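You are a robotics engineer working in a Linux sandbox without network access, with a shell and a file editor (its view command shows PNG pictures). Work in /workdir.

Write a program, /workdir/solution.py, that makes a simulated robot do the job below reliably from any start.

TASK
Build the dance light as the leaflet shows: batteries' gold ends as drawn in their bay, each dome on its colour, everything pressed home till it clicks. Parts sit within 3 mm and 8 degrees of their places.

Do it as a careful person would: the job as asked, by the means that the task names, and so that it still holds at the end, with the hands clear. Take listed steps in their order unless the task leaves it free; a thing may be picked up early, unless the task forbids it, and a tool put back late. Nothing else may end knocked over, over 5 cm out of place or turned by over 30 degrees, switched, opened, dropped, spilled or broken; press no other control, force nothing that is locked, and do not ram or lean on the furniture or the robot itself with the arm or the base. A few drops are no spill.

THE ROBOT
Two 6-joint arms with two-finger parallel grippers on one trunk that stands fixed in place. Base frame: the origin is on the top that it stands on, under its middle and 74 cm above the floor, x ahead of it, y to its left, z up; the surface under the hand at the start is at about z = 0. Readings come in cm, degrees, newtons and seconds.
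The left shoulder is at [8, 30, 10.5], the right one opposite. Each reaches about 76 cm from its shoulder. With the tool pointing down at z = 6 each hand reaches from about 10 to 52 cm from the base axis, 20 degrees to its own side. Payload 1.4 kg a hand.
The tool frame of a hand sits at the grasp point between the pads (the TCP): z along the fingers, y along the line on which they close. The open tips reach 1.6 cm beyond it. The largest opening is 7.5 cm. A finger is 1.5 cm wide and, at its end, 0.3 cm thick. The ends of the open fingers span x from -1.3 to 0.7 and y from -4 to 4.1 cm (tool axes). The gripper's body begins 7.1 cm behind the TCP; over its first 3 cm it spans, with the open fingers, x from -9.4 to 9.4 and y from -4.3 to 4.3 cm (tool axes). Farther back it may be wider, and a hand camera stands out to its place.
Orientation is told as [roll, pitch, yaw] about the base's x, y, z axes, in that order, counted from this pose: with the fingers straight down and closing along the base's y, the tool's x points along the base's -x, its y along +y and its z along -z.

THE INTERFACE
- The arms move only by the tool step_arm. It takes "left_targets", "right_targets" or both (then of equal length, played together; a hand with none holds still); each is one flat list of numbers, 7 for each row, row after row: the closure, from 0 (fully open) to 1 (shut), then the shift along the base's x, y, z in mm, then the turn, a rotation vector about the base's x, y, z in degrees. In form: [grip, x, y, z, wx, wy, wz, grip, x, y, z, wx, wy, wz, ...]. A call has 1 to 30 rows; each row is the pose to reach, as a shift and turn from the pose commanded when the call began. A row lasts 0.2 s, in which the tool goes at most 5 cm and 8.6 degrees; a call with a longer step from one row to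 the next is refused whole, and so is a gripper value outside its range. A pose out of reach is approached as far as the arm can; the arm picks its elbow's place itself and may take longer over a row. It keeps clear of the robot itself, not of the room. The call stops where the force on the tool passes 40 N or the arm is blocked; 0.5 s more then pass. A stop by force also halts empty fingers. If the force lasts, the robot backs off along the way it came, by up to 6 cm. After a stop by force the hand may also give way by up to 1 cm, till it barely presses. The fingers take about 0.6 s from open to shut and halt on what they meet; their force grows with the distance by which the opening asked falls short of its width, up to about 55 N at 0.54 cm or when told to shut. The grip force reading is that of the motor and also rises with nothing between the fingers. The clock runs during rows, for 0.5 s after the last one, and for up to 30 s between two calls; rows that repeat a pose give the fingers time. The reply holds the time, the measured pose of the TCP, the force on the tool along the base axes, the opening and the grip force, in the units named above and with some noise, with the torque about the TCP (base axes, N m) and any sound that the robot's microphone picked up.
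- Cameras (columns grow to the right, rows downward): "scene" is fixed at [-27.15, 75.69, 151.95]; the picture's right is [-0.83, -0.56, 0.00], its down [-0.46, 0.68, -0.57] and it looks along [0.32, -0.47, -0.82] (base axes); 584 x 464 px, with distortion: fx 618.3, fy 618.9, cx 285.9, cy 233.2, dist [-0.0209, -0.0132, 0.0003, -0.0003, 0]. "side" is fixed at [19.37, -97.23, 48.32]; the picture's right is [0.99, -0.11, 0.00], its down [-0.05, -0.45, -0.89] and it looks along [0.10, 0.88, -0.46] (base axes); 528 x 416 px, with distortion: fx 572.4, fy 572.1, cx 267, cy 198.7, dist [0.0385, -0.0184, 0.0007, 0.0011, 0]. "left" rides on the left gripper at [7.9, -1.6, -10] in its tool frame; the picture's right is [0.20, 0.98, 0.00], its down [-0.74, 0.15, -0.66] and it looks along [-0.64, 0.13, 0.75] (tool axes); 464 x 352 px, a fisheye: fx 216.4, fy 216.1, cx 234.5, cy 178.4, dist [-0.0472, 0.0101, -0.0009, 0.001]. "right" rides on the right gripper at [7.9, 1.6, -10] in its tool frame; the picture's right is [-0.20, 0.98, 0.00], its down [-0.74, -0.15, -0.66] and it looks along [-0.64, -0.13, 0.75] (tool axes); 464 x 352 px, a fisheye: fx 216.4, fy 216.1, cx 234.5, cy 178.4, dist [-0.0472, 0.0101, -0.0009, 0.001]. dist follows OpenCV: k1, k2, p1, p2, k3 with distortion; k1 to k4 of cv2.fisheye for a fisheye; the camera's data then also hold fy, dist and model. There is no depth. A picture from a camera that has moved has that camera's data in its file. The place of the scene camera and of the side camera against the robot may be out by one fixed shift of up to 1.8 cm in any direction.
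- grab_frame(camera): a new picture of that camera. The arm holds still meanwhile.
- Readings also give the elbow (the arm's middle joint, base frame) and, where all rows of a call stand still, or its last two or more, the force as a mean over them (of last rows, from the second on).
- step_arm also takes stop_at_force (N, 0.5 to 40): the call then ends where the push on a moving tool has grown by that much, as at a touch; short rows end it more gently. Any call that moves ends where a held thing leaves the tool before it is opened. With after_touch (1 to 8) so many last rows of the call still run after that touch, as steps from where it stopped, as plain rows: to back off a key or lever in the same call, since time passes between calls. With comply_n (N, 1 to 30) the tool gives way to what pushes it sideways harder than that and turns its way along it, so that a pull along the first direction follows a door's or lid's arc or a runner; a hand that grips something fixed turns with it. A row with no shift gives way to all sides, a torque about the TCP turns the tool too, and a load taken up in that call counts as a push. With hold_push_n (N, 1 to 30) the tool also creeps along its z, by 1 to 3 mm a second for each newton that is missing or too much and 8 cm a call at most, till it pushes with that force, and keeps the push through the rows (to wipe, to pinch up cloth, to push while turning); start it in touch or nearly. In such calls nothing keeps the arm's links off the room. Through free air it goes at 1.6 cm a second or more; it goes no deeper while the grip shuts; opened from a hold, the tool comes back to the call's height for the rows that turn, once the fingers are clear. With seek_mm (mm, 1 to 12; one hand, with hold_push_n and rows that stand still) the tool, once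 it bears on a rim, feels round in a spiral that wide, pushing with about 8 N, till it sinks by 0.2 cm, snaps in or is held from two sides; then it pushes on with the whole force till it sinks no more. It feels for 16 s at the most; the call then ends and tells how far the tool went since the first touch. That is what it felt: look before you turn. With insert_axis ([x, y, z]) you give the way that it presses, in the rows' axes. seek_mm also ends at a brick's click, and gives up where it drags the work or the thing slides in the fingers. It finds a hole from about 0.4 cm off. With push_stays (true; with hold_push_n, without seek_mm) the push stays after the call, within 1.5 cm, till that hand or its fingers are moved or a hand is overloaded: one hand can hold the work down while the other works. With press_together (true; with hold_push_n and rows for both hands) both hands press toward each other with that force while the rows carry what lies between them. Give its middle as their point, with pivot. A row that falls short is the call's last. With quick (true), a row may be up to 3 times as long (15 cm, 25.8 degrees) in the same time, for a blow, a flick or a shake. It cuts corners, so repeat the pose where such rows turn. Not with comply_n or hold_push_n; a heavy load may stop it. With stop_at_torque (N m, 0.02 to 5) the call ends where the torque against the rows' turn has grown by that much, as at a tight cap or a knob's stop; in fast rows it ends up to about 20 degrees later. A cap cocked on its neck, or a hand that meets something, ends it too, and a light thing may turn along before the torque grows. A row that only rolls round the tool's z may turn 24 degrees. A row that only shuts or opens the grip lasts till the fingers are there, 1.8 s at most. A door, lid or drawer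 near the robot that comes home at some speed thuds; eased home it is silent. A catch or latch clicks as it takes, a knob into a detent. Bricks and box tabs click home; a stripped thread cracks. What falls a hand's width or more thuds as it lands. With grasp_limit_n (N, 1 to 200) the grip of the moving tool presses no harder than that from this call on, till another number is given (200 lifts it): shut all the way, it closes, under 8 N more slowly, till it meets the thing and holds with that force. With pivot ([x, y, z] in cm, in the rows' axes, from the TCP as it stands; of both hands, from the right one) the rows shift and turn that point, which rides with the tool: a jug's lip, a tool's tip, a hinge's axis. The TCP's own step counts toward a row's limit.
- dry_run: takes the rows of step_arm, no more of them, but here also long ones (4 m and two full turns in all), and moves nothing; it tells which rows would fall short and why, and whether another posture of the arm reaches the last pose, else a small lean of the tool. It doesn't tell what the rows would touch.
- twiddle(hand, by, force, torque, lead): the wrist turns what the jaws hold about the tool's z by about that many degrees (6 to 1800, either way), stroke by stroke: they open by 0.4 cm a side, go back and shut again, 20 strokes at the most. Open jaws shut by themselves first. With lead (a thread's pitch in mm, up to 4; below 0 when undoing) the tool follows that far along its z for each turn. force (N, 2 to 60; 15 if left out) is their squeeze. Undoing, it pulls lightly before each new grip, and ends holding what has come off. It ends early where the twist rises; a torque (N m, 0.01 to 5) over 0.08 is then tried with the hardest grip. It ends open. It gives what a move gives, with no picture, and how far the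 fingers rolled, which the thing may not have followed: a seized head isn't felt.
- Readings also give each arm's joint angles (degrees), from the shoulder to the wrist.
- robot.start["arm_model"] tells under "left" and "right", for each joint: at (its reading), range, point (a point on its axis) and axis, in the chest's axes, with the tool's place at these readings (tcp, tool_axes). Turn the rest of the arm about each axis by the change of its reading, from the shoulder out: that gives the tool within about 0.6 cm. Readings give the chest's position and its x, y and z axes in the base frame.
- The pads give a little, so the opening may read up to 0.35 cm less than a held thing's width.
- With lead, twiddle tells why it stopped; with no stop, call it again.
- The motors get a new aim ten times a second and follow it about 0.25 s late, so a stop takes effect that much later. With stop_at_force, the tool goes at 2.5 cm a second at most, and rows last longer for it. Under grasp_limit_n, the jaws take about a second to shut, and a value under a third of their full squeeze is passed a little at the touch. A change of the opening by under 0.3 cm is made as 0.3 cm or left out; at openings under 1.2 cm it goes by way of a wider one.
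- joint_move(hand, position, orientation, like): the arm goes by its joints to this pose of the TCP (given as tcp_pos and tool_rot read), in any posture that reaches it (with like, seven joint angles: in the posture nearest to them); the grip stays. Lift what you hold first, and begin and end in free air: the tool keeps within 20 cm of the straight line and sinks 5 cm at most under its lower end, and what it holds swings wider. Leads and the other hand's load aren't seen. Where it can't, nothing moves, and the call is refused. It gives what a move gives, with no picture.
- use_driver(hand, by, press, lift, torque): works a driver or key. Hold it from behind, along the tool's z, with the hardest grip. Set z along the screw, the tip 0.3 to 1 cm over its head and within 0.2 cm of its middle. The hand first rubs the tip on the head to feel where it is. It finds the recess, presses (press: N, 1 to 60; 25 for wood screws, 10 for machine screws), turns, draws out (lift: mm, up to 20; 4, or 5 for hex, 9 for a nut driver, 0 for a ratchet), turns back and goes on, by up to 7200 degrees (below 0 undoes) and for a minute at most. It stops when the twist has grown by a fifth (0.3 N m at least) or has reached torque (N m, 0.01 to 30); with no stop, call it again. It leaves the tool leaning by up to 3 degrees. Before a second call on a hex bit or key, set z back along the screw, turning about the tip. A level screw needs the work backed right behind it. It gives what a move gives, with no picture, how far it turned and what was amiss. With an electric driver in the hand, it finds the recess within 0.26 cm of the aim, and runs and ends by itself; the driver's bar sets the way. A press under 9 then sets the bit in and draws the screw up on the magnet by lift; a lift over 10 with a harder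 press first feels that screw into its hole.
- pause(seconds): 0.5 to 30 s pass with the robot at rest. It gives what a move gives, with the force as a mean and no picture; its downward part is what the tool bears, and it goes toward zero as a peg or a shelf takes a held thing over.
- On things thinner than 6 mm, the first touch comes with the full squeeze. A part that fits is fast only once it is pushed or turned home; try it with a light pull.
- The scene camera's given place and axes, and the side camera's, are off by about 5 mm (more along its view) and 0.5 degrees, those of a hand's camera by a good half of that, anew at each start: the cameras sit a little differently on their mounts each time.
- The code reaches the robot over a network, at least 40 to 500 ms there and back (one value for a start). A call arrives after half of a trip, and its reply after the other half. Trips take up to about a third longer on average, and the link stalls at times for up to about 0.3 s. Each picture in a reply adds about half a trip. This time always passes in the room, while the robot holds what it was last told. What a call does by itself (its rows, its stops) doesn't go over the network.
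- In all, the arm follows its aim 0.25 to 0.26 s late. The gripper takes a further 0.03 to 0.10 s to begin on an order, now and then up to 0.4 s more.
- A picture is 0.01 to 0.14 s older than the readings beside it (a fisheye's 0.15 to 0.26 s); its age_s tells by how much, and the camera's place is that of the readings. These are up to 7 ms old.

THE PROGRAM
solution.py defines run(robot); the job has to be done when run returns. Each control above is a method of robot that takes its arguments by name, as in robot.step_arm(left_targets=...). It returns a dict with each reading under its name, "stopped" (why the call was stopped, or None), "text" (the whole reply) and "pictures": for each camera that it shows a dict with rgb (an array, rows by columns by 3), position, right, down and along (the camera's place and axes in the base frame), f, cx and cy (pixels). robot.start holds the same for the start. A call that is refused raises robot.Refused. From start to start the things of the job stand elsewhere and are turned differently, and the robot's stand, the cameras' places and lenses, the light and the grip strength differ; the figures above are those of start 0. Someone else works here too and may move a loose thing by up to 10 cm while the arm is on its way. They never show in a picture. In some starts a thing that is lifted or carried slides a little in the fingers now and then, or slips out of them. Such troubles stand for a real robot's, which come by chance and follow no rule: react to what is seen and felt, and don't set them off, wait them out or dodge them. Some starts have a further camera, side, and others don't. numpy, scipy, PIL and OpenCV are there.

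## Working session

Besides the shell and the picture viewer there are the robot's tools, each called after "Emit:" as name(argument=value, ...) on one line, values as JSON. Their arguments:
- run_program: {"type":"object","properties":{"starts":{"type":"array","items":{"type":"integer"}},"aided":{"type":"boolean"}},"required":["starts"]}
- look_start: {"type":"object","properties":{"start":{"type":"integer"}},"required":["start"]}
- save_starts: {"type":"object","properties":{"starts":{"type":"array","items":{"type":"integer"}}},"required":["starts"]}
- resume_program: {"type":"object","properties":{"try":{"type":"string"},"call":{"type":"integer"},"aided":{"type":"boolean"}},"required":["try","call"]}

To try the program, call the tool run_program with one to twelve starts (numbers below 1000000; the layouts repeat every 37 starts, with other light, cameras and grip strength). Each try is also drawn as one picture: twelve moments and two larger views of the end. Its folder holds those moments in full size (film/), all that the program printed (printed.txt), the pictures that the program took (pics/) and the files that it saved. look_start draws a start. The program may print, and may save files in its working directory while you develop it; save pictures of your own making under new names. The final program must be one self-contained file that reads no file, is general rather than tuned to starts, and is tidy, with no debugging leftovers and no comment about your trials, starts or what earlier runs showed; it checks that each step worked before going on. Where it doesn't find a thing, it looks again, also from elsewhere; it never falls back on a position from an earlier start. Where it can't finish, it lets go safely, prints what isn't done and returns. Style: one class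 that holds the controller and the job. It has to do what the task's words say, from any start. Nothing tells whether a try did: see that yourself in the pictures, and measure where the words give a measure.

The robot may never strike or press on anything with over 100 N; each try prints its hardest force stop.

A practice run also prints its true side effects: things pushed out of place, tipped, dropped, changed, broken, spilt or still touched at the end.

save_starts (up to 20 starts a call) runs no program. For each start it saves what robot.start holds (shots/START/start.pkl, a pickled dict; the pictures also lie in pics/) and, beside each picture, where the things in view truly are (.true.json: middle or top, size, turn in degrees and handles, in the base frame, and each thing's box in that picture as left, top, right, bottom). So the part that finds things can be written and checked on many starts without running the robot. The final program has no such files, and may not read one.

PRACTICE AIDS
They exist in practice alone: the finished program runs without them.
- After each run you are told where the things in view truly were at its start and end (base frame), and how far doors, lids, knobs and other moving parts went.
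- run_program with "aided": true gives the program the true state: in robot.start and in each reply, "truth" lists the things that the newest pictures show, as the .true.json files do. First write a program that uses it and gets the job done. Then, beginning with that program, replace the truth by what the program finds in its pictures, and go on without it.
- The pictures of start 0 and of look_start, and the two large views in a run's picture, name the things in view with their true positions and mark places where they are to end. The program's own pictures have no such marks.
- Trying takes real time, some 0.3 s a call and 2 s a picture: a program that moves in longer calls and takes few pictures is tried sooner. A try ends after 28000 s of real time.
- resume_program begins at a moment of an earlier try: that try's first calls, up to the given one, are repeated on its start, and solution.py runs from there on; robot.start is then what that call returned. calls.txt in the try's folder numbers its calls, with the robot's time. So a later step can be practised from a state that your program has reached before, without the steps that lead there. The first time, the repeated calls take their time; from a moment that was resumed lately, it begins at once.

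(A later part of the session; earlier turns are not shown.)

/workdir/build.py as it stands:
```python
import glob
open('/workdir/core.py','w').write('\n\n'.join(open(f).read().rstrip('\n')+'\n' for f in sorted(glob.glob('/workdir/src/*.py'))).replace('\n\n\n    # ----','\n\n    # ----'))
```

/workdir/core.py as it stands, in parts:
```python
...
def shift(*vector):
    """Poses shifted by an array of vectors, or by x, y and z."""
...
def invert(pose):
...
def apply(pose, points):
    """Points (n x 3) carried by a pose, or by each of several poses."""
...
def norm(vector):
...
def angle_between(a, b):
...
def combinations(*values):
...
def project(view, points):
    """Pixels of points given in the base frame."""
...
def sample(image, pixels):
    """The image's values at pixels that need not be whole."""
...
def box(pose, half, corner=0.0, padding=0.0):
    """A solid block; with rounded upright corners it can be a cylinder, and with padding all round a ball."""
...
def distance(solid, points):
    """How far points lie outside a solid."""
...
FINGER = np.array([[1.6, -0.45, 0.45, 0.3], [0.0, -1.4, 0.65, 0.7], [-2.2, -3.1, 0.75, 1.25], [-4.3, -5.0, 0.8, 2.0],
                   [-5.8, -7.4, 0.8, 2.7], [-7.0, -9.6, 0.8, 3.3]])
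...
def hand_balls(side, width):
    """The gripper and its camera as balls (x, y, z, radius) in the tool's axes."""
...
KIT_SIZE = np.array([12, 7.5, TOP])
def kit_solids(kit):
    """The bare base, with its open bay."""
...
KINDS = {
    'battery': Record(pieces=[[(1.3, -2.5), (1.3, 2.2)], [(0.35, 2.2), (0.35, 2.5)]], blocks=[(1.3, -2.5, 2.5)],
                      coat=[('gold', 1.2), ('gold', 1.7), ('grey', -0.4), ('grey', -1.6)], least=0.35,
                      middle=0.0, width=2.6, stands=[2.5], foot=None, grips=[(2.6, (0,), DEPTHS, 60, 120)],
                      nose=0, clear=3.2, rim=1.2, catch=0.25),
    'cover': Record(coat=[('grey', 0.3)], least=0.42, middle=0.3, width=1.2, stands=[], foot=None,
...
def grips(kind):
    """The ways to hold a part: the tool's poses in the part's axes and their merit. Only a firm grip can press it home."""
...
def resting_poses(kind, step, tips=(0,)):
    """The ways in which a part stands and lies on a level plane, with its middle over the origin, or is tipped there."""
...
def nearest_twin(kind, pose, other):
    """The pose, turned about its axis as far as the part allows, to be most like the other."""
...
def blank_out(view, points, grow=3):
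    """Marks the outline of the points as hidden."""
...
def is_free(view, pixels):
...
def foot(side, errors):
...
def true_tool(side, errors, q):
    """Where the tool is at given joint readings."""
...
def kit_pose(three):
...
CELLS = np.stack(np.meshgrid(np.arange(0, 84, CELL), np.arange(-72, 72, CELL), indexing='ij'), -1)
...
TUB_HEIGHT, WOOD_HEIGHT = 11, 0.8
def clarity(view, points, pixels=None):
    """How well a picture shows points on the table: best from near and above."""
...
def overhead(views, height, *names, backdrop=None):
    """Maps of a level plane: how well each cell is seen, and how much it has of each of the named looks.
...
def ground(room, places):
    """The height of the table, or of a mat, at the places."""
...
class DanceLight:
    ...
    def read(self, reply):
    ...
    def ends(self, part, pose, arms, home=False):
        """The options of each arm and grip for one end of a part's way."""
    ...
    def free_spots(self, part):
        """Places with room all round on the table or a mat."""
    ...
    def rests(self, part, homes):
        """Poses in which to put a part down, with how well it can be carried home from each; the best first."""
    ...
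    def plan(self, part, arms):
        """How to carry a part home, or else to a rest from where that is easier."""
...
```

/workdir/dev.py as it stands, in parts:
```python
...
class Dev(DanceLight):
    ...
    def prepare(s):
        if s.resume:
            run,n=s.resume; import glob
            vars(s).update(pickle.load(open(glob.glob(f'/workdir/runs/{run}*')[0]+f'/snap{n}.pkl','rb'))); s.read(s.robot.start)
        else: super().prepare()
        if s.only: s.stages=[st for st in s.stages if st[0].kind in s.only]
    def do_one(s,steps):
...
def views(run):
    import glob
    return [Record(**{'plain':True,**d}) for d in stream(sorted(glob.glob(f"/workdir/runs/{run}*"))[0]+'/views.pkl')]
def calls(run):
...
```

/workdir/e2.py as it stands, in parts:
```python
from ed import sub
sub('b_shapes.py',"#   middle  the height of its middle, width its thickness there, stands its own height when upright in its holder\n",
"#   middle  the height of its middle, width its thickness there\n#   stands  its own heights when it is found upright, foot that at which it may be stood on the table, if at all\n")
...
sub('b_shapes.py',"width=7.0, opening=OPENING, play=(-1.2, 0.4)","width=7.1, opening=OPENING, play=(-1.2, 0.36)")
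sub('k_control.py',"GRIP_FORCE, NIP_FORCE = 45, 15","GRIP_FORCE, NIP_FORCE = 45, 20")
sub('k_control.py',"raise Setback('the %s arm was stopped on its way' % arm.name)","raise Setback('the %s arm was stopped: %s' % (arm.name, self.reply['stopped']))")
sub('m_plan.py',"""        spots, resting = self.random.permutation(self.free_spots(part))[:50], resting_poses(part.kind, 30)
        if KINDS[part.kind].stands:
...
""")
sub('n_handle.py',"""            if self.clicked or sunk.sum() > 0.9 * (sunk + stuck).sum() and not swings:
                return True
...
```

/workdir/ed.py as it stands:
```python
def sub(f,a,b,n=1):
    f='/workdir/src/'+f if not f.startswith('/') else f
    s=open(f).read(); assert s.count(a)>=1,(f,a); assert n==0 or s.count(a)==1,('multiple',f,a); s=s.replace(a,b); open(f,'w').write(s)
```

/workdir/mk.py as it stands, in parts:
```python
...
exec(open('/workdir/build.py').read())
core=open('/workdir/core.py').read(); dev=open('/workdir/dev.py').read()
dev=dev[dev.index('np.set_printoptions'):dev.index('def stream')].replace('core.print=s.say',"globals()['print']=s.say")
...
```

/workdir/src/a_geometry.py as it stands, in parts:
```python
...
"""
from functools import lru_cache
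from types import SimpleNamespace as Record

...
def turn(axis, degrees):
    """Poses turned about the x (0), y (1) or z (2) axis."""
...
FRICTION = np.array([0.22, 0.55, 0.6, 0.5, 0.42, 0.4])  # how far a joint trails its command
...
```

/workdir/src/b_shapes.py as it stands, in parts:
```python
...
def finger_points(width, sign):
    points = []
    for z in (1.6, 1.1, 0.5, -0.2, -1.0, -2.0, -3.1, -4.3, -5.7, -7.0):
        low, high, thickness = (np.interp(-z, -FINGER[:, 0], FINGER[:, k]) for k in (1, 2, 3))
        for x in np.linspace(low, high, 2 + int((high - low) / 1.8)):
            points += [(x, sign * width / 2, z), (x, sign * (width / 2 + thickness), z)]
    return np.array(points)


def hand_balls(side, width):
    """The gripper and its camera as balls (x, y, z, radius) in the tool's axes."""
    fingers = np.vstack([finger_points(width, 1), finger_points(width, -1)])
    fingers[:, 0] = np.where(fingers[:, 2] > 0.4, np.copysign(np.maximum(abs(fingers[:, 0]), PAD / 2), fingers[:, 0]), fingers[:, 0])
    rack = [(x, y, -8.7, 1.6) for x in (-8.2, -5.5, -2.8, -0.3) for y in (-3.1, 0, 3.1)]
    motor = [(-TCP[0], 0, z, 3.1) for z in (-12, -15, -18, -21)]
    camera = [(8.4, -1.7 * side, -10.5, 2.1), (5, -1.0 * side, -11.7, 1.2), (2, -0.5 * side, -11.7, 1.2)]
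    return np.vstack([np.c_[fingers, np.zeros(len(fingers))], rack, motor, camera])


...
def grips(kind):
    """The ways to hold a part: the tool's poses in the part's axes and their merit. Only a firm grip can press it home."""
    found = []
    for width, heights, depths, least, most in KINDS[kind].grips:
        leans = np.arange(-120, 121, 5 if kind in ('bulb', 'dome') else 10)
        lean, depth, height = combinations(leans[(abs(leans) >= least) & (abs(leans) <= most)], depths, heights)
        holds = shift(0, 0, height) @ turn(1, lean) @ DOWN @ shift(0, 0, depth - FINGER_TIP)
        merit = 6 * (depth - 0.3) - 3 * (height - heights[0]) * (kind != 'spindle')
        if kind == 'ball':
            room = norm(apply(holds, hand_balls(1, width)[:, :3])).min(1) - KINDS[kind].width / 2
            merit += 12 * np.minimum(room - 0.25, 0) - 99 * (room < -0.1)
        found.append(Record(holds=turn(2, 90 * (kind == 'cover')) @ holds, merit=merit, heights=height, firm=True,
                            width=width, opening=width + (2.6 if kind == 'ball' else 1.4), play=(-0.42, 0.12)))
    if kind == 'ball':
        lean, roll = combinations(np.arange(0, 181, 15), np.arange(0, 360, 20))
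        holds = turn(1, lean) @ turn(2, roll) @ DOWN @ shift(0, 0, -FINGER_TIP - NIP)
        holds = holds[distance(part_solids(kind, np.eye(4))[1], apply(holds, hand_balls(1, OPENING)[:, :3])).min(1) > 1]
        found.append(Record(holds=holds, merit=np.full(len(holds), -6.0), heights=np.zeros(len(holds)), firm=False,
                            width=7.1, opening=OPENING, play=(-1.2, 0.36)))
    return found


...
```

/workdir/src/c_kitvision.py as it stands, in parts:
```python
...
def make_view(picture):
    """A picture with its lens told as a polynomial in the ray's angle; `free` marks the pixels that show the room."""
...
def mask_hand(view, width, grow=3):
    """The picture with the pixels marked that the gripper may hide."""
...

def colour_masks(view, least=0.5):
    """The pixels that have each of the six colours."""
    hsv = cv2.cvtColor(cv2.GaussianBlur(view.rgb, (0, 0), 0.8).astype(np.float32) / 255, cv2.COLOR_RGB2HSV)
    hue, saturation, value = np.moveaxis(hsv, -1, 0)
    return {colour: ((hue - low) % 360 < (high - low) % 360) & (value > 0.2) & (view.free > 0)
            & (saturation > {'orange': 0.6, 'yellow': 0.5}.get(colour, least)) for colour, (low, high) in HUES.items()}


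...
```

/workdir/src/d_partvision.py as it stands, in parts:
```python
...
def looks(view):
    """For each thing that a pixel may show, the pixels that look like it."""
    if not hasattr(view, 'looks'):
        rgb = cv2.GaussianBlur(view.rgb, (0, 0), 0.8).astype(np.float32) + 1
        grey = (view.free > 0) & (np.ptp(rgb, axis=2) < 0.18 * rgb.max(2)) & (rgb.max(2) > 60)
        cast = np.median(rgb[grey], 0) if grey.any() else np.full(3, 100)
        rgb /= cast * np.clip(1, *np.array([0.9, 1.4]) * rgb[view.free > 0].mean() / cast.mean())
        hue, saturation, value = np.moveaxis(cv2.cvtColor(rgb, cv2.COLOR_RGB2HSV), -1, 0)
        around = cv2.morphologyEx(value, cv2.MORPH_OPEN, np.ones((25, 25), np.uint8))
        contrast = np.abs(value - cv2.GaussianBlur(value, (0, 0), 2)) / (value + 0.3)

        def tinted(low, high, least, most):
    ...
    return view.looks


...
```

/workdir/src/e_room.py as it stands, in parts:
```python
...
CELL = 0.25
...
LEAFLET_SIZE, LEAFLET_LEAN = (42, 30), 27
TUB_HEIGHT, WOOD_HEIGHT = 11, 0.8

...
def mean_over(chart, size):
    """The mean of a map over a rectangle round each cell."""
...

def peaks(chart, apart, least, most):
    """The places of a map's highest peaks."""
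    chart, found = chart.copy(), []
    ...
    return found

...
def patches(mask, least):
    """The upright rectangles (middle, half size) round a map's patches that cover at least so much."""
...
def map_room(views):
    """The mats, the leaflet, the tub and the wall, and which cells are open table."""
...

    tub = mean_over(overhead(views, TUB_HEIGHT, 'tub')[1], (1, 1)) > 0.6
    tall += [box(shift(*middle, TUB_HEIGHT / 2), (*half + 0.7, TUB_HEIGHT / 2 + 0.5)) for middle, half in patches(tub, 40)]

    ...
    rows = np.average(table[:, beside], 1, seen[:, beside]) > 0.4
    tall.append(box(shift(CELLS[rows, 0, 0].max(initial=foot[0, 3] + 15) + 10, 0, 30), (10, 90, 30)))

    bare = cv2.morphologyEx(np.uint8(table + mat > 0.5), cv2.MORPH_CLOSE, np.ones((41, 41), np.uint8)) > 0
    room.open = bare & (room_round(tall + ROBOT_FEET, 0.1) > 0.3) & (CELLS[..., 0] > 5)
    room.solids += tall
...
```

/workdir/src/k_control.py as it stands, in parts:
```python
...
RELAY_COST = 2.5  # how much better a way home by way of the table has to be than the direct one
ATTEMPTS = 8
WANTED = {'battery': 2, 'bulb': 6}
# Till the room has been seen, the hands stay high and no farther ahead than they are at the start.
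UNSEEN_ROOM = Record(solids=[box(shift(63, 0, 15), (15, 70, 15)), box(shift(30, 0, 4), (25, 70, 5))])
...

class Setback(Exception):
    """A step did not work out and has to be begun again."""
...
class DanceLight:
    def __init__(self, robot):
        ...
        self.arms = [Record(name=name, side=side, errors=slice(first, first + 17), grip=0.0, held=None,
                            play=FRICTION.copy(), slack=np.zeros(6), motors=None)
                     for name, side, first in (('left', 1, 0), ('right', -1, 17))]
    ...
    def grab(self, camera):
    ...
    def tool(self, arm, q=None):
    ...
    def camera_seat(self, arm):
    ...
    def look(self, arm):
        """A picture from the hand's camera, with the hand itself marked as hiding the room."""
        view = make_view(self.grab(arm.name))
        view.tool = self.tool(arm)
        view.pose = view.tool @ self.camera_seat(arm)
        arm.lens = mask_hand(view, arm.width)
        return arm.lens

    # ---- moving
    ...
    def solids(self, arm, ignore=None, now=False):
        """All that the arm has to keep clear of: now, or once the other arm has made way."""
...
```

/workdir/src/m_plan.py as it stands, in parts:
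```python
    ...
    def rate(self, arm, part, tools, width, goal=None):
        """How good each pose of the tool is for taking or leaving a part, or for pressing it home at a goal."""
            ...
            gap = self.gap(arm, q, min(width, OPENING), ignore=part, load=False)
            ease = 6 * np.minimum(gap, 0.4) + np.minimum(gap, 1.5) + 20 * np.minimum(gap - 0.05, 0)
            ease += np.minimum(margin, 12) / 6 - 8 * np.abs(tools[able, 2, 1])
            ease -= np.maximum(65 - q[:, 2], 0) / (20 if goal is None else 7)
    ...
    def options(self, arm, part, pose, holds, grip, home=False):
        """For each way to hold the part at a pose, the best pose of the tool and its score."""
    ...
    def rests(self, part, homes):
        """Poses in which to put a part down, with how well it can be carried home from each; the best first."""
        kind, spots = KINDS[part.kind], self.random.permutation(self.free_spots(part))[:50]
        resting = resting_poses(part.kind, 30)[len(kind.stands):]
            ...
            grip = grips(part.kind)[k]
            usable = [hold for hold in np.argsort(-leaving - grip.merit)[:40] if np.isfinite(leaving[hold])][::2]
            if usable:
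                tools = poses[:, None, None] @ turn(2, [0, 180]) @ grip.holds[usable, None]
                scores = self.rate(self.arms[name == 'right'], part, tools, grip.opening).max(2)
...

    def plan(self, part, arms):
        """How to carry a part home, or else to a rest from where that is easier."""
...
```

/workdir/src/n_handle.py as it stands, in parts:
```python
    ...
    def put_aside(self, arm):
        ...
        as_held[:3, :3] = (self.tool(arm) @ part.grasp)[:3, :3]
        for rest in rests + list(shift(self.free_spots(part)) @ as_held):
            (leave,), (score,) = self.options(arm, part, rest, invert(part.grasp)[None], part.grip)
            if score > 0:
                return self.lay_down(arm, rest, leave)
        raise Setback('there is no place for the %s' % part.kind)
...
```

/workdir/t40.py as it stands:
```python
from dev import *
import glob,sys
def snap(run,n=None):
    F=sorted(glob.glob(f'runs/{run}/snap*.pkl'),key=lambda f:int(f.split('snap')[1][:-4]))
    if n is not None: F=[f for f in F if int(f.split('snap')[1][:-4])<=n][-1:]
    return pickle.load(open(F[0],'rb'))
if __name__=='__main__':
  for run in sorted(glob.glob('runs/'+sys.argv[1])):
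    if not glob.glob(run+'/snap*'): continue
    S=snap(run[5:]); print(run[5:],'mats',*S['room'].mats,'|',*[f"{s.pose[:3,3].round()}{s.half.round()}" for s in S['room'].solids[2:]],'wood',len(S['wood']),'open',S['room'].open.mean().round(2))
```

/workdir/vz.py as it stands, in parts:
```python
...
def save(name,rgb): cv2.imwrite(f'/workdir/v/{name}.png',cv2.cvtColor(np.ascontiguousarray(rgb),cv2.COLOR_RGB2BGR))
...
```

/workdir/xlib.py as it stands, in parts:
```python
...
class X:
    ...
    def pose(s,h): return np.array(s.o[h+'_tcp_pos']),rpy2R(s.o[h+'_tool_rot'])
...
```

```bash
cd /workdir; cat > t41.py <<'EOF'
from dev import *
from t40 import snap
import sys
from PIL import Image
def stock_views(run):
    V=views(run); S=snap(run)
    # the first survey: views between calibration and the first 'stock' note
    import re
    L=open(f'runs/{run}/log.txt').read()
    end=int(re.search(r'\[(\d+) \d+s\] stock',L).group(1))
    K=[int(x) for x in re.findall(r'\[(\d+) \d+s\] kit',L)]
    V=[v for v in V if v.call<=end]
    V=[v for v in V[16:] if v.call not in K]
    kit=kit_pose(S['state'][34:])
    for v in V: blank_out(v, apply(kit, KIT_SIZE * np.stack(combinations((-1, 0, 1), (-1, 0, 1), (0, 1)), 1)), 1)
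    return V,S
def mosaic(V,h):
    P=np.dstack([CELLS,np.full(CELLS.shape[:2],h)]).astype(np.float32); t=0;s=1e-6
    for v in V:
        px=project(v,P); w=clarity(v,P,px)[...,None]**2; t=t+w*sample(v.rgb,px); s=s+w
    return np.uint8(t/s)
if __name__=='__main__':
  rows=[]
  for run in sys.argv[1:]:
    V,S=stock_views(run); print(run,len(V))
    g=lambda a: np.uint8(np.dstack([a]*3)*255)
    tub=overhead(V,TUB_HEIGHT,'tub')[1]; seen,table,mat=overhead(V,0,'table','mat')
    rows.append(np.hstack([x[::-1,::-1][40:,:330] for x in (mosaic(V,0),mosaic(V,11),g(tub),g(np.clip(table+mat,0,1)))]))
  Image.fromarray(np.vstack(rows)).save('v/a.png')
EOF
python3 t41.py 027_start10 027_start34 027_start7 && echo ok
```

```text
027_start10 15
027_start34 15
027_start7 15
ok
```

View /workdir/v/a.png

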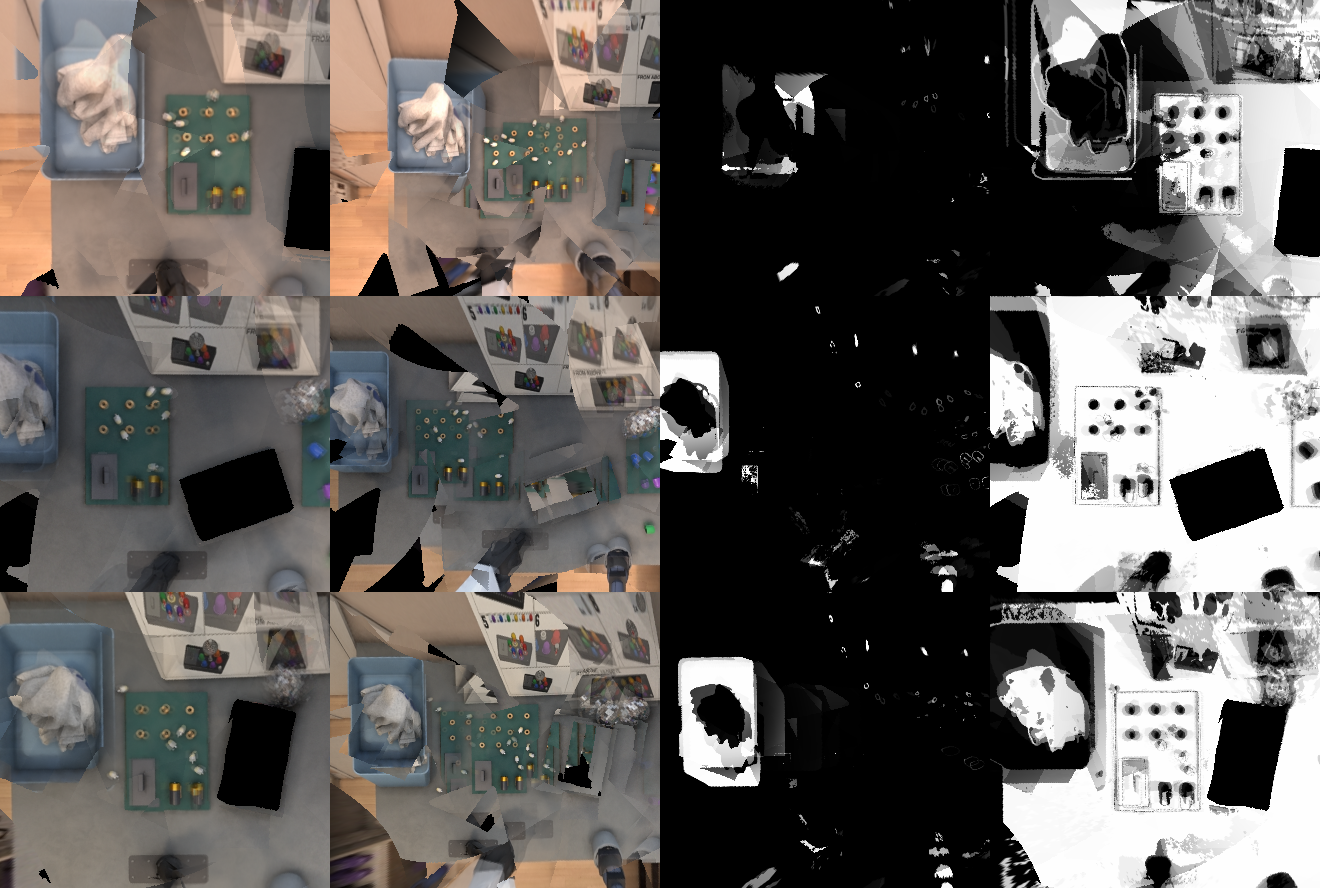

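```bash
cd /workdir; cat > t42.py <<'EOF'
from t41 import *
import glob
for run in sorted(glob.glob('runs/02[67]*')):
    run=run[5:]
    if run in('026_start7','026_start34'): continue
    V,S=stock_views(run); room=S['room']; dy=room.mats[0][1]+33.5
    P=np.dstack([CELLS,np.zeros(CELLS.shape[:2])])[::4,::4].reshape(-1,3)
    P=P[(P[:,0]>10)&(P[:,0]<48)&(P[:,1]<33+dy)&(P[:,1]>-52+dy)&(ground(room,P)==0)]
    for a in('left','right'):
        o=[]
        for v in V:
            if v.arm!=a: continue
            px=project(v,P); k=is_free(v,px)&(norm(P-v.pose[:3,3])<45)
            if k.sum()<30: continue
            c=np.median(sample(v.rgb,px[k]).astype(float),0); o.append([c[0]/c[2],2*c[1]/(c[0]+c[2]),c.mean()])
        o=np.array(o); print(run,a[0],len(o),'R/B',o[:,0].min().round(2),o[:,0].max().round(2),'G',o[:,1].min().round(2),o[:,1].max().round(2),'V',o[:,2].min().round(),o[:,2].max().round())
EOF
python3 t42.py
```

```text
026_start19 l 7 R/B 1.08 1.1 G 1.0 1.02 V 88.0 106.0
026_start19 r 7 R/B 0.99 1.04 G 1.01 1.04 V 86.0 100.0
026_start30 l 7 R/B 0.96 1.03 G 0.99 1.03 V 110.0 124.0
026_start30 r 7 R/B 1.0 1.05 G 0.98 1.0 V 73.0 85.0
026_start35 l 8 R/B 0.97 1.02 G 0.99 1.0 V 103.0 122.0
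026_start35 r 7 R/B 1.0 1.07 G 0.97 0.98 V 95.0 112.0
026_start5 l 7 R/B 0.92 1.08 G 0.99 1.0 V 86.0 104.0
026_start5 r 7 R/B 1.02 1.04 G 0.97 0.99 V 91.0 114.0
027_start10 l 6 R/B 1.21 1.23 G 0.97 0.98 V 123.0 135.0
027_start10 r 8 R/B 0.97 1.01 G 0.98 1.01 V 84.0 105.0
027_start2 l 7 R/B 1.06 1.11 G 0.98 1.0 V 110.0 126.0
027_start2 r 8 R/B 1.04 1.07 G 0.98 1.01 V 96.0 120.0
027_start26 l 6 R/B 0.97 1.0 G 1.0 1.02 V 87.0 97.0
027_start26 r 7 R/B 0.95 0.99 G 0.99 1.01 V 92.0 112.0
027_start27 l 6 R/B 1.01 1.06 G 1.0 1.01 V 99.0 111.0
027_start27 r 7 R/B 0.96 1.03 G 0.98 1.01 V 85.0 127.0
027_start34 l 7 R/B 0.95 1.03 G 0.98 0.99 V 77.0 95.0
027_start34 r 7 R/B 1.04 1.09 G 0.98 1.0 V 96.0 117.0
027_start7 l 7 R/B 1.01 1.1 G 1.0 1.02 V 93.0 113.0
027_start7 r 8 R/B 1.0 1.05 G 0.98 1.0 V 89.0 105.0
```

```bash
cd /workdir; cat > t43.py <<'EOF'
from dev import *
from t40 import snap
import sys,re
run=sys.argv[1]; V=views(run); C=calls(run)
L=open(f'runs/{run}/log.txt').read()
for m in re.finditer(r'\[(\d+) \d+s\] press 18 (\[[^\]]*\]) (\[[^\]]*\]) (\w+)',L):
    n=int(m.group(1)); v=[v for v in V if v.call<n][-1]
    if not v.held or v.held['kind']!=sys.argv[2]: continue
    side=1 if v.arm=='left' else -1; err=v.state[:17] if side>0 else v.state[17:34]
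    o=C[n-2][3]; q=np.delete(o[v.arm+'_joint angles'],2); T=true_tool(side,err,q); kit=kit_pose(v.state[34:])
    g=v.held['grasp']; seat=kit@v.held['seat']
    B=hand_balls(side,v.width); P=apply(invert(g),B[:,:3])  # in part axes
    Pk=apply(invert(kit),apply(nearest_twin(sys.argv[2],seat,T@g),P))
    d=np.array([distance(s,Pk)-B[:,3] for s in kit_solids(np.eye(4))]); i,j=np.unravel_index(d.argmin(),d.shape)
    tip=apply(invert(g),np.array([[0,0,1.6],[.75,0,1.6],[-.75,0,1.6]]))
    pr=true_tool(side,err,np.delete(C[n-1][3][v.arm+'_joint angles'],2))
    print(n,m.group(4),'lean',angle_between(-g[:3,2],Z).round(),'tip z',tip[:,2],'r',norm(tip[0,:2]).round(2),'gap',d.min().round(2),'solid',i,'pt',B[j,:3],'tilt',angle_between((T@g)[:3,2],Z).round(1),angle_between((pr@g)[:3,2],Z).round(1),'z',((T@g-seat)[2,3]).round(2),((pr@g-seat)[2,3]).round(2),m.group(3))
EOF
for s in 7 34 2 10; do python3 t43.py 027_start$s bulb | awk '!s[$2$4$5]++'; done
```

```text
238 False lean 60.0 tip z [0.87 1.52 0.22] r 0.45 gap 0.27 solid 8 pt [-0.75  0.92  1.6 ] tilt 0.3 1.9 z 0.22 -0.47 [ 2.1 -2.8 20. ]
368 False lean 61.0 tip z [0.89 1.54 0.23] r 0.42 gap 0.28 solid 8 pt [-0.75  0.92  1.6 ] tilt 0.2 2.1 z 0.31 -0.45 [ 1.5 -1.2 19.7]
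321 True lean 50.0 tip z [0.88 1.45 0.3 ] r 0.35 gap 0.35 solid 6 pt [-0.75 -0.93  1.6 ] tilt 0.8 1.4 z -0.02 -0.45 [-0.6  1.2 17.9]
351 False lean 60.0 tip z [0.68 1.33 0.03] r 0.28 gap 0.08 solid 5 pt [-0.75  0.93  1.6 ] tilt 0.8 1.8 z 0.21 -0.27 [ 1.4 -0.9 21.8]
480 False lean 61.0 tip z [0.74 1.39 0.08] r 0.2 gap 0.13 solid 5 pt [-0.75  0.93  1.6 ] tilt 0.4 1.7 z 0.24 -0.23 [ 1.4 -0.3 21.8]
300 True lean 50.0 tip z [0.66 1.23 0.08] r 0.41 gap 0.13 solid 5 pt [-0.75  0.93  1.6 ] tilt 0.3 1.2 z 0.07 -0.46 [ 0.8  0.4 19.3]
327 True lean 55.0 tip z [0.95 1.56 0.34] r 0.38 gap 0.39 solid 6 pt [-0.75  0.93  1.6 ] tilt 0.4 0.4 z -0.11 -0.61 [ 0.8 -1.1 18.4]
355 False lean 55.0 tip z [0.86 1.47 0.25] r 0.02 gap 0.3 solid 4 pt [-0.75 -0.93  1.6 ] tilt 1.0 2.0 z -0.02 -0.72 [ 4.  -0.7 20.3]
498 False lean 56.0 tip z [0.89 1.51 0.27] r 0.07 gap 0.32 solid 4 pt [-0.75  0.93  1.6 ] tilt 0.7 2.2 z 0.06 -0.65 [ 1.7 -2.1 22.7]
333 True lean 40.0 tip z [0.84 1.32 0.35] r 0.38 gap 0.4 solid 8 pt [-0.75  0.93  1.6 ] tilt 0.8 1.5 z -0.03 -0.54 [ 0.  -2.2 17.9]
```

```bash
cd /workdir; cat > t44.py <<'EOF'
from dev import *
from t40 import snap
import sys,time
def load(run,n):
    d=DanceLight.__new__(DanceLight); vars(d).update(snap(run,n)); return d
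if __name__=='__main__':
  for run,n,seat,pos in (('027_start7',212,(.2,-4.5),(29.35,21.34)),('027_start34',325,(5.4,4.5),(49.9,34.7)),('027_start2',331,(8,0),(33.6,21.6)),('027_start10',565,(5.4,4.5),(49.25,18.1))):
    d=load(run,n); part=min(d.parts,key=lambda p:norm(p.pose[:2,3]-pos)); part.seat=shift(*seat,4.65)
    t=time.time(); homes=d.ends(part,d.kit@part.seat,d.arms,True); g=grips('bulb')[0]
    lean=np.round(np.degrees(np.arctan2(g.holds[:,0,2],-g.holds[:,2,2])))
    print(run,'spots',len(d.free_spots(part)))
    for k,(T,s) in homes.items(): print(' ',k[0],' '.join(f'{l:.0f}:{(s+g.merit)[lean==l].max():.1f}' for l in np.unique(lean) if np.isfinite((s+g.merit)[lean==l].max()) and l%10==0))
    R=d.rests(part,homes); print('  rests',len(R),[(round(w,1),p[:3,3].round()) for w,p in R[:3]],round(time.time()-t,1))
    p=d.plan(part,d.arms); print('  plan',p.arm.name,p.score,p.rest is None)
EOF
python3 t44.py
```

```text
027_start7 spots 161
  left -60:0.9 -50:2.2 -40:3.0 -30:3.4 -20:4.2 -10:5.3 0:6.2 10:4.5 20:2.4
  right -60:0.6 -50:1.4 -40:3.0 -30:3.5 -20:4.3 -10:5.3 0:5.8 10:4.4 20:2.4
  rests 0 [] 3.4
  plan left 0.4549958816796019 True
027_start34 spots 164
  left -60:2.6 -50:2.8 -40:3.0 -30:3.5 -20:4.2 -10:5.3 0:6.3 10:4.5 20:2.5
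  right -60:1.9 -50:2.7 -40:3.0 -30:3.5 -20:4.2 -10:5.2 0:5.2 10:2.7 20:2.3
  rests 0 [] 3.7
  plan left 3.7589671662967956 True
027_start2 spots 164
  left -60:0.4 -50:2.5 -40:2.9 -30:3.4 -20:4.2 -10:5.2 0:5.9 10:4.4 20:2.3
  right -60:-0.2 -50:2.1 -40:2.9 -30:3.4 -20:2.7 20:0.2
  rests 143 [(np.float64(1.9), array([ 38., -45.,   1.])), (np.float64(1.9), array([ 40., -43.,   1.])), (np.float64(1.9), array([ 38., -43.,   1.]))] 3.1
  plan left 2.238280244394616 True
027_start10 spots 107
  left -40:2.4 -30:3.3 -20:4.0 -10:5.1 0:5.6 10:4.2 20:2.3
  right -60:-0.7 -50:2.1 -40:3.2 -30:3.5 -20:4.4 -10:5.4 0:6.3 10:4.5 20:2.5
  rests 0 [] 3.7
  plan left 11.068727788534172 True
```

```bash
cd /workdir; python3 - <<'EOF'
s=open('t43.py').read()
s=s.replace("B=hand_balls(side,v.width);","""zz=np.arange(1.6,-7.01,-.2); lo,hi,th=(np.interp(-zz,-FINGER[:,0],FINGER[:,k]) for k in (1,2,3))
    B=np.array([(x,sg*(v.width/2+t*f),z,0) for z,l,h,t in zip(zz,lo,hi,th) for x in (min(l,-.75),max(h,.75)) for sg in(1,-1) for f in(0,.5,1) if z<.5])
    B=np.vstack([B,hand_balls(side,v.width)[hand_balls(side,v.width)[:,3]>0]]);""").replace("'tip z',tip[:,2],'r',norm(tip[0,:2]).round(2),","'low',Pk[:,2].min().round(2),'at',Pk[j],")
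open('t45.py','w').write(s)
EOF
for s in 7 34 2 10; do python3 t45.py 027_start$s bulb | awk '!s[$2$4$6]++' | cut -c1-140 | head -4; done
```

```text
238 False lean 60.0 low 1.5 at [-6.31 -7.63  4.24] gap 0.27 solid 3 pt [-4.73 -2.51 -4.  ] tilt 0.3 1.9 z 0.22 -0.47 [ 2.1 -2.8 20. ]
305 False lean 60.0 low 1.4 at [-6.33 -7.63  4.19] gap 0.23 solid 3 pt [-4.73 -2.51 -4.  ] tilt 0.1 2.5 z 0.26 -0.48 [ 2.2 -3.4 20.5]
368 False lean 61.0 low 1.37 at [-6.33 -7.64  4.17] gap 0.22 solid 3 pt [-4.73 -2.51 -4.  ] tilt 0.2 2.1 z 0.31 -0.45 [ 1.5 -1.2 19.7]
321 True lean 50.0 low 3.69 at [-10.26   7.97   4.47] gap 0.67 solid 2 pt [-7.77  3.43 -6.  ] tilt 0.8 1.4 z -0.02 -0.45 [-0.6  1.2 17.9]
351 False lean 60.0 low 1.31 at [-0.4   7.58  4.2 ] gap 0.22 solid 0 pt [-4.19  2.31 -3.4 ] tilt 0.8 1.8 z 0.21 -0.27 [ 1.4 -0.9 21.8]
411 False lean 60.0 low 1.25 at [-0.45  7.63  4.18] gap 0.23 solid 0 pt [-4.19  2.31 -3.4 ] tilt 0.6 1.2 z 0.23 -0.19 [ 1.  -0.9 21.5]
480 False lean 61.0 low 1.16 at [-0.45  7.64  4.15] gap 0.2 solid 0 pt [-4.19  2.31 -3.4 ] tilt 0.4 1.7 z 0.24 -0.23 [ 1.4 -0.3 21.8]
300 True lean 50.0 low 3.53 at [5.48 5.9  5.19] gap 0.67 solid 5 pt [-1.16  0.62  0.4 ] tilt 0.3 1.2 z 0.07 -0.46 [ 0.8  0.4 19.3]
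327 True lean 55.0 low 2.66 at [0.58 5.87 5.34] gap 0.81 solid 6 pt [-1.16  0.62  0.4 ] tilt 0.4 0.4 z -0.11 -0.61 [ 0.8 -1.1 18.4]
355 False lean 55.0 low 2.61 at [11.63  7.76  4.45] gap 0.52 solid 0 pt [-5.8   0.62 -4.8 ] tilt 1.0 2.0 z -0.02 -0.72 [ 4.  -0.7 20.3]
426 False lean 55.0 low 2.48 at [11.77  7.77  4.37] gap 0.46 solid 0 pt [-5.8   0.62 -4.8 ] tilt 0.6 2.3 z 0.04 -0.72 [ 0.5 -2.  21.5]
333 True lean 40.0 low 5.65 at [-0.32 -5.83  5.65] gap 1.11 solid 8 pt [-1.16  0.63  0.4 ] tilt 0.8 1.5 z -0.03 -0.54 [ 0.  -2.2 17.9]
396 True lean 40.0 low 5.67 at [ 1.39 -0.18  6.26] gap 1.09 solid 10 pt [-2.64 -0.61 -1.6 ] tilt 0.3 1.2 z -0.16 -0.68 [ 1.  -0.3 16.7]
```

```bash
cd /workdir; cat > e3.py <<'EOF'
from ed import sub
sub('a_geometry.py',"from functools import lru_cache\n","import time\nfrom functools import lru_cache\n")
sub('k_control.py','''        view = make_view(self.grab(arm.name))
        view.tool = self.tool(arm)
        view.pose = view.tool @ self.camera_seat(arm)
        arm.lens = mask_hand(view, arm.width)
        return arm.lens
''','''        time.sleep(PICTURE_AGE)
        view = make_view(self.grab(arm.name))
        view.tool = self.tool(arm)
        view.pose = view.tool @ self.camera_seat(arm)
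        arm.lens = mask_hand(view, arm.width)
        arm.greys = np.vstack([arm.greys, table_greys(arm.lens)])[:1500]
        arm.lens.cast = np.median(arm.greys, 0).astype(np.float32)
        return arm.lens
''')
sub('k_control.py',"play=FRICTION.copy(), slack","greys=np.ones((1, 3)), play=FRICTION.copy(), slack")
sub('k_control.py',"ATTEMPTS = 8\n","ATTEMPTS = 8\nPICTURE_AGE = 0.35  # a picture shows the past, so the arm has to have been at rest for so long\n")
sub('c_kitvision.py','''def colour_masks(view, least=0.5):
    """The pixels that have each of the six colours."""
    hsv = cv2.cvtColor(cv2.GaussianBlur(view.rgb, (0, 0), 0.8).astype(np.float32) / 255, cv2.COLOR_RGB2HSV)
''','''def table_greys(view):
    """The tints that the camera gives to the grey table in front of the robot."""
    pixels = project(view, np.stack(combinations(np.arange(10, 45, 3), np.arange(-30, 31, 3), [0]), 1))
    colours = sample(view.rgb, pixels)[is_free(view, pixels)] + 1.0
    tints = colours / colours.mean(1, keepdims=True)
    return tints[(np.abs(tints - 1) < [0.18, 0.06, 0.18]).all(1) & (colours.mean(1) > 55)]


def balanced(view):
    """The picture without its grain and the camera's colour cast."""
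    return cv2.GaussianBlur(view.rgb, (0, 0), 0.8).astype(np.float32) / view.cast


def colour_masks(view, least=0.5):
    """The pixels that have each of the six colours."""
    hsv = cv2.cvtColor(balanced(view) / 255, cv2.COLOR_RGB2HSV)
''')
sub('d_partvision.py',"rgb = cv2.GaussianBlur(view.rgb, (0, 0), 0.8).astype(np.float32) + 1\n        grey = (view.free > 0) & (np.ptp(rgb, axis=2) < 0.18","rgb = balanced(view) + 1\n        grey = (view.free > 0) & (np.ptp(rgb, axis=2) < 0.15")
sub('e_room.py',"    tub = mean_over(overhead(views, TUB_HEIGHT, 'tub')[1], (1, 1)) > 0.6\n","    tub = closed(mean_over(overhead(views, TUB_HEIGHT, 'tub')[1], (1.5, 1.5)) > 0.6, 10)\n")
sub('e_room.py',"""    bare = cv2.morphologyEx(np.uint8(table + mat > 0.5), cv2.MORPH_CLOSE, np.ones((41, 41), np.uint8)) > 0
    room.open = bare & (""","""    room.open = closed(table + mat > 0.5, 10) & (""")
sub('e_room.py','''def peaks(chart''','''def closed(mask, size):
    """A mask with its gaps filled, up to a size."""
    return cv2.morphologyEx(np.uint8(mask), cv2.MORPH_CLOSE, np.ones((int(size / CELL) + 1,) * 2, np.uint8)) > 0


def peaks(chart''')
sub('b_shapes.py',"for z in (1.6, 1.1, 0.5, -0.2, -1.0, -2.0, -3.1, -4.3, -5.7, -7.0):","for z in (1.6, 1.1, 0.5, -0.2, -1.0, -1.8, -2.6, -3.4, -4.2, -5.0, -5.9, -7.0):")
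sub('b_shapes.py',"np.c_[fingers, np.zeros(len(fingers))]","np.c_[fingers, np.interp(fingers[:, 2], (-3, 0), (0.55, 0))]")
sub('m_plan.py',"""            usable = [hold for hold in np.argsort(-leaving - grip.merit)[:40] if np.isfinite(leaving[hold])][::2]
            if usable:
""","""            order = np.argsort(-leaving - grip.merit)
            usable = order[np.unique(grip.leans[order], return_index=True)[1]]
            usable = usable[np.isfinite(leaving[usable])]
            if len(usable):
""")
sub('b_shapes.py',"merit=merit, heights=height, firm=True,","merit=merit, heights=height, leans=lean, firm=True,")
sub('n_handle.py',"""        for rest in rests + list(shift(self.free_spots(part)) @ as_held):
            (leave,), (score,) = self.options(arm, part, rest, invert(part.grasp)[None], part.grip)
            if score > 0:
""","""        for count, rest in enumerate(2 * (rests + list(shift(self.free_spots(part)) @ as_held))):
            (leave,), (score,) = self.options(arm, part, rest, invert(part.grasp)[None], part.grip)
            if score > 2 - count / 50:
""")
s=open('/workdir/dev.py').read()
s=s.replace("{'plain':True,**d}","{'plain':True,'cast':np.ones(3,np.float32),**d}").replace("s.read(s.robot.start)\n","s.read(s.robot.start)\n            for a in s.arms: vars(a).setdefault('greys',np.ones((1,3)))\n")
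open('/workdir/dev.py','w').write(s)
s=open('/workdir/t41.py').read()
s=s.replace("    V=[v for v in V if v.call<=end]\n","""    V=[v for v in V if v.call<=end]
    G={'left':np.ones((1,3)),'right':np.ones((1,3))}
    for v in V: G[v.arm]=np.vstack([G[v.arm],table_greys(v)])[:1500]; v.cast=np.median(G[v.arm],0).astype(np.float32)
""")
open('/workdir/t41.py','w').write(s)
EOF
python3 e3.py && python3 build.py && python3 t44.py && cat > t46.py <<'EOF'
from t41 import *
import glob
for run in sorted(glob.glob('runs/'+sys.argv[1])):
    run=run[5:]
    if run in('026_start7','026_start34'): continue
    V,S=stock_views(run); room=map_room(V)
    print(run,V[0].cast,V[-1].cast,*[f"{s.pose[:3,3].round()}{s.half.round()}" for s in room.solids[3:]],'open',room.open.mean().round(2))
EOF
python3 t46.py '02[67]*'
```

```text
027_start7 spots 161
  left -50:2.2 -40:3.0 -30:3.4 -20:4.2 -10:5.3 0:6.2 10:4.5 20:2.4
  right -60:-0.7 -50:1.2 -40:3.0 -30:3.5 -20:4.3 -10:5.3 0:5.8 10:4.4 20:2.4
  rests 206 [(np.float64(-1.5), array([11., 18.,  1.])), (np.float64(-1.5), array([12., 21.,  1.])), (np.float64(-1.5), array([11., 14.,  1.]))] 3.3
  plan left -3.9737018655340184 False
027_start34 spots 164
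  left -60:-5.1 -50:2.8 -40:3.0 -30:3.5 -20:4.2 -10:5.3 0:6.3 10:4.5 20:2.5
  right -60:-8.0 -50:2.7 -40:3.0 -30:3.5 -20:4.2 -10:5.2 0:5.2 10:2.7 20:2.3
  rests 320 [(np.float64(-2.7), array([42.,  3.,  1.])), (np.float64(-2.7), array([ 29., -18.,   2.])), (np.float64(-2.7), array([ 27., -18.,   2.]))] 3.3
  plan left 3.292732950499945 True
027_start2 spots 164
  left -50:2.5 -40:2.9 -30:3.4 -20:4.2 -10:5.2 0:5.9 10:4.4 20:2.3
  right -50:-0.1 -40:2.9 -30:3.4 -20:2.7 20:0.2
  rests 277 [(np.float64(1.2), array([45., -8.,  1.])), (np.float64(1.2), array([14., 41.,  1.])), (np.float64(1.2), array([ 19., -10.,   1.]))] 2.1
  plan left 1.7595984937070415 True
027_start10 spots 107
  left -40:-6.9 -30:3.3 -20:4.0 -10:5.1 0:5.6 10:4.2 20:2.3
  right -50:2.1 -40:3.2 -30:3.5 -20:4.4 -10:5.4 0:6.3 10:4.5 20:2.5
  rests 30 [(np.float64(-10.4), array([32., 21.,  2.])), (np.float64(-10.4), array([33., 14.,  2.])), (np.float64(-10.4), array([33., 16.,  2.]))] 3.1
  plan left 11.068727788534172 True
026_start19 [1.04 1.   0.96] [1.01 1.01 0.98] [38. 54.  6.][15. 19.  6.] [79.  0. 30.][10. 90. 30.] open 0.44
026_start30 [1.   1.   0.99] [1.03 0.99 0.98] [42. 63.  6.][17.  9.  6.] [83.  0. 30.][10. 90. 30.] open 0.46
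026_start35 [0.99 1.   1.01] [1.04 0.98 0.98] [41. 64.  6.][17.  9.  6.] [83.  0. 30.][10. 90. 30.] open 0.47
026_start5 [1.04 0.99 0.97] [1.02 0.99 0.99] [41. 41.  6.][17. 16.  6.] [83.  0. 30.][10. 90. 30.] open 0.47
027_start10 [1.11 0.98 0.91] [1.   1.   1.01] [43. 45.  6.][17. 13.  6.] [82.  0. 30.][10. 90. 30.] open 0.5
027_start2 [1.03 0.99 0.97] [1.03 1.   0.97] [44. 60.  6.][15. 13.  6.] [84.  0. 30.][10. 90. 30.] open 0.51
027_start26 [0.99 1.   1.01] [1. 1. 1.] [39. 58.  6.][15. 15.  6.] [97.  0. 30.][10. 90. 30.] open 0.58
027_start27 [1.01 1.   0.99] [1.01 0.99 1.  ] [40. 60.  6.][16. 12.  6.] [80.  0. 30.][10. 90. 30.] open 0.44
027_start34 [0.97 1.   1.03] [1.04 0.99 0.97] [44. 61.  6.][16. 12.  6.] [84.  0. 30.][10. 90. 30.] open 0.45
027_start7 [1.01 1.   0.99] [1.02 1.   0.99] [41. 60.  6.][17. 13.  6.] [82.  0. 30.][10. 90. 30.] open 0.49
```

```bash
cd /workdir; cat > e4.py <<'EOF'
from ed import sub
s=open('src/m_plan.py').read()
a=s.index("        kind, spots = KINDS[part.kind]"); b=s.index("    def plan(self")
s=s[:a]+'''        kind, spots, rests = KINDS[part.kind], self.random.permutation(self.free_spots(part))[:50], []
        ways = [resting_poses(part.kind, 30)[len(kind.stands):]]
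        ways += [shift(0, 0, kind.foot) @ turn(2, np.arange(0, 180, 30))] if kind.foot is not None else []
        for resting in ways if len(spots) else ():
            poses = (shift(spots)[:, None] @ resting).reshape(-1, 4, 4)
            worth = np.full(len(poses), -np.inf)
            for (name, k), (_, leaving) in homes.items():
                arm, grip = self.arms[name == 'right'], grips(part.kind)[k]
                holds, balls = turn(2, [0, 180]) @ grip.holds[:, None], hand_balls(arm.side, grip.opening)
                over_table = (apply(resting[0] @ holds, balls[:, :3])[..., 2] - balls[:, 3]).min(2).max(1)
                hope = leaving + grip.merit + roominess(over_table)
                order = np.argsort(-hope)
                usable = order[np.sort(np.unique(grip.leans[order], return_index=True)[1])][:10]
                scores = self.rate(arm, part, poses[:, None, None] @ holds[usable], grip.opening).max(2)
                worth = np.maximum(worth, (scores + (leaving + grip.merit)[usable]).max(1))
            rests += [rest for rest in zip(worth, poses) if np.isfinite(rest[0])]
        return sorted(rests, key=lambda rest: -rest[0])

'''+s[b:]
s=s.replace("""            ease = 6 * np.minimum(gap, 0.4) + np.minimum(gap, 1.5) + 20 * np.minimum(gap - 0.05, 0)
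            ease += np.minimum(margin""","""            ease = roominess(gap) + np.minimum(margin""")
open('src/m_plan.py','w').write(s)
sub('k_control.py','''class Setback(Exception)''','''def roominess(gap):
    """What a gap between the hand and the things round it is worth."""
    return 6 * np.minimum(gap, 0.4) + np.minimum(gap, 1.5) + 20 * np.minimum(gap - 0.05, 0)


class Setback(Exception)''')
sub('e_room.py',"""    tub = closed(mean_over(overhead(views, TUB_HEIGHT, 'tub')[1], (1.5, 1.5)) > 0.6, 10)
    tall += [box(shift(*middle, TUB_HEIGHT / 2), (*half + 0.7, TUB_HEIGHT / 2 + 0.5)) for middle, half in patches(tub, 40)]
""","""    tub = mean_over(overhead(views, TUB_SIZE[2], 'tub')[1] - 0.2, TUB_SIZE[:2])
    tall += [box(shift(*middle, TUB_SIZE[2] / 2), TUB_SIZE / 2 + 0.8) for middle in peaks(tub, 1, 0.05, 1)]
""")
sub('e_room.py',"TUB_HEIGHT, WOOD_HEIGHT = 11, 0.8","TUB_SIZE, WOOD_HEIGHT = np.array([30.5, 21, 11]), 0.8")
sub('e_room.py',"""    tall.append(box(shift(CELLS[rows, 0, 0].max(initial=foot[0, 3] + 15) + 10, 0, 30), (10, 90, 30)))
""","""    wall = foot[0, 3] + np.clip(CELLS[rows, 0, 0].max(initial=0) - foot[0, 3], 15, 21)  # the leaflet leans toward it
    tall.append(box(shift(wall + 10, 0, 30), (10, 90, 30)))
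""")
sub('e_room.py','''def closed(mask, size):
    """A mask with its gaps filled, up to a size."""
    return cv2.morphologyEx(np.uint8(mask), cv2.MORPH_CLOSE, np.ones((int(size / CELL) + 1,) * 2, np.uint8)) > 0


''','')
sub('e_room.py',"""    room.open = closed(table + mat > 0.5, 10) & (""","""    bare = cv2.morphologyEx(np.uint8(table + mat > 0.5), cv2.MORPH_CLOSE, np.ones((41, 41), np.uint8)) > 0
    room.open = bare & (""")
EOF
python3 e4.py && python3 build.py && python3 t44.py && python3 t46.py '02[67]*'; sed -n 60,72p src/a_geometry.py
```

```text
027_start7 spots 161
  left -50:2.2 -40:3.0 -30:3.4 -20:4.2 -10:5.3 0:6.2 10:4.5 20:2.4
  right -60:-0.7 -50:1.2 -40:3.0 -30:3.5 -20:4.3 -10:5.3 0:5.8 10:4.4 20:2.4
  rests 312 [(np.float64(2.8), array([27., -8.,  1.])), (np.float64(2.8), array([27., -6.,  1.])), (np.float64(2.8), array([ 26., -19.,   2.]))] 2.8
  plan left 0.2772782619573668 False
027_start34 spots 164
  left -60:-5.1 -50:2.8 -40:3.0 -30:3.5 -20:4.2 -10:5.3 0:6.3 10:4.5 20:2.5
  right -60:-8.0 -50:2.7 -40:3.0 -30:3.5 -20:4.2 -10:5.2 0:5.2 10:2.7 20:2.3
  rests 328 [(np.float64(3.6), array([ 26., -19.,   2.])), (np.float64(3.6), array([44., 13.,  1.])), (np.float64(3.6), array([ 28., -17.,   2.]))] 3.3
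  plan left 3.292732950499945 True
027_start2 spots 164
  left -50:2.5 -40:2.9 -30:3.4 -20:4.2 -10:5.2 0:5.9 10:4.4 20:2.3
  right -50:-0.1 -40:2.9 -30:3.4 -20:2.7 20:0.2
  rests 278 [(np.float64(2.3), array([45., -8.,  1.])), (np.float64(2.3), array([13., 44.,  1.])), (np.float64(2.3), array([16., 17.,  1.]))] 2.3
  plan left 1.7595984937070415 True
027_start10 spots 107
  left -40:-6.9 -30:3.3 -20:4.0 -10:5.1 0:5.6 10:4.2 20:2.3
  right -50:2.1 -40:3.2 -30:3.5 -20:4.4 -10:5.4 0:6.3 10:4.5 20:2.5
  rests 252 [(np.float64(2.4), array([42., -1.,  1.])), (np.float64(2.4), array([42., -3.,  1.])), (np.float64(2.4), array([ 44., -13.,   1.]))] 3.4
  plan left 11.068727788534172 True
026_start19 [1.04 1.   0.96] [1.01 1.01 0.98] [38. 57.  6.][16. 11.  6.] [79.  0. 30.][10. 90. 30.] open 0.46
026_start30 [1.   1.   0.99] [1.03 0.99 0.98] [42. 65.  6.][16. 11.  6.] [83.  0. 30.][10. 90. 30.] open 0.46
026_start35 [0.99 1.   1.01] [1.04 0.98 0.98] [43. 66.  6.][16. 11.  6.] [83.  0. 30.][10. 90. 30.] open 0.47
026_start5 [1.04 0.99 0.97] [1.02 0.99 0.99] [42. 47.  6.][16. 11.  6.] [83.  0. 30.][10. 90. 30.] open 0.51
027_start10 [1.11 0.98 0.91] [1.   1.   1.01] [44. 47.  6.][16. 11.  6.] [82.  0. 30.][10. 90. 30.] open 0.51
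027_start2 [1.03 0.99 0.97] [1.03 1.   0.97] [44. 57.  6.][16. 11.  6.] [84.  0. 30.][10. 90. 30.] open 0.51
027_start26 [0.99 1.   1.01] [1. 1. 1.] [38. 61.  6.][16. 11.  6.] [97.  0. 30.][10. 90. 30.] open 0.6
027_start27 [1.01 1.   0.99] [1.01 0.99 1.  ] [40. 60.  6.][16. 11.  6.] [78.  0. 30.][10. 90. 30.] open 0.43
027_start34 [0.97 1.   1.03] [1.04 0.99 0.97] [45. 65.  6.][16. 11.  6.] [84.  0. 30.][10. 90. 30.] open 0.47
027_start7 [1.01 1.   0.99] [1.02 1.   0.99] [42. 57.  6.][16. 11.  6.] [82.  0. 30.][10. 90. 30.] open 0.49

def apply(pose, points):
    """Points (n x 3) carried by a pose, or by each of several poses."""
    points = np.asarray(points, float)
    if pose.ndim == 2:
        return points @ pose[:3, :3].T + pose[:3, 3]
    return points @ np.swapaxes(pose[..., :3, :3], -1, -2) + pose[..., None, :3, 3]


def unit(vector):
    return vector / (np.linalg.norm(vector, axis=-1, keepdims=True) + 1e-12)
```

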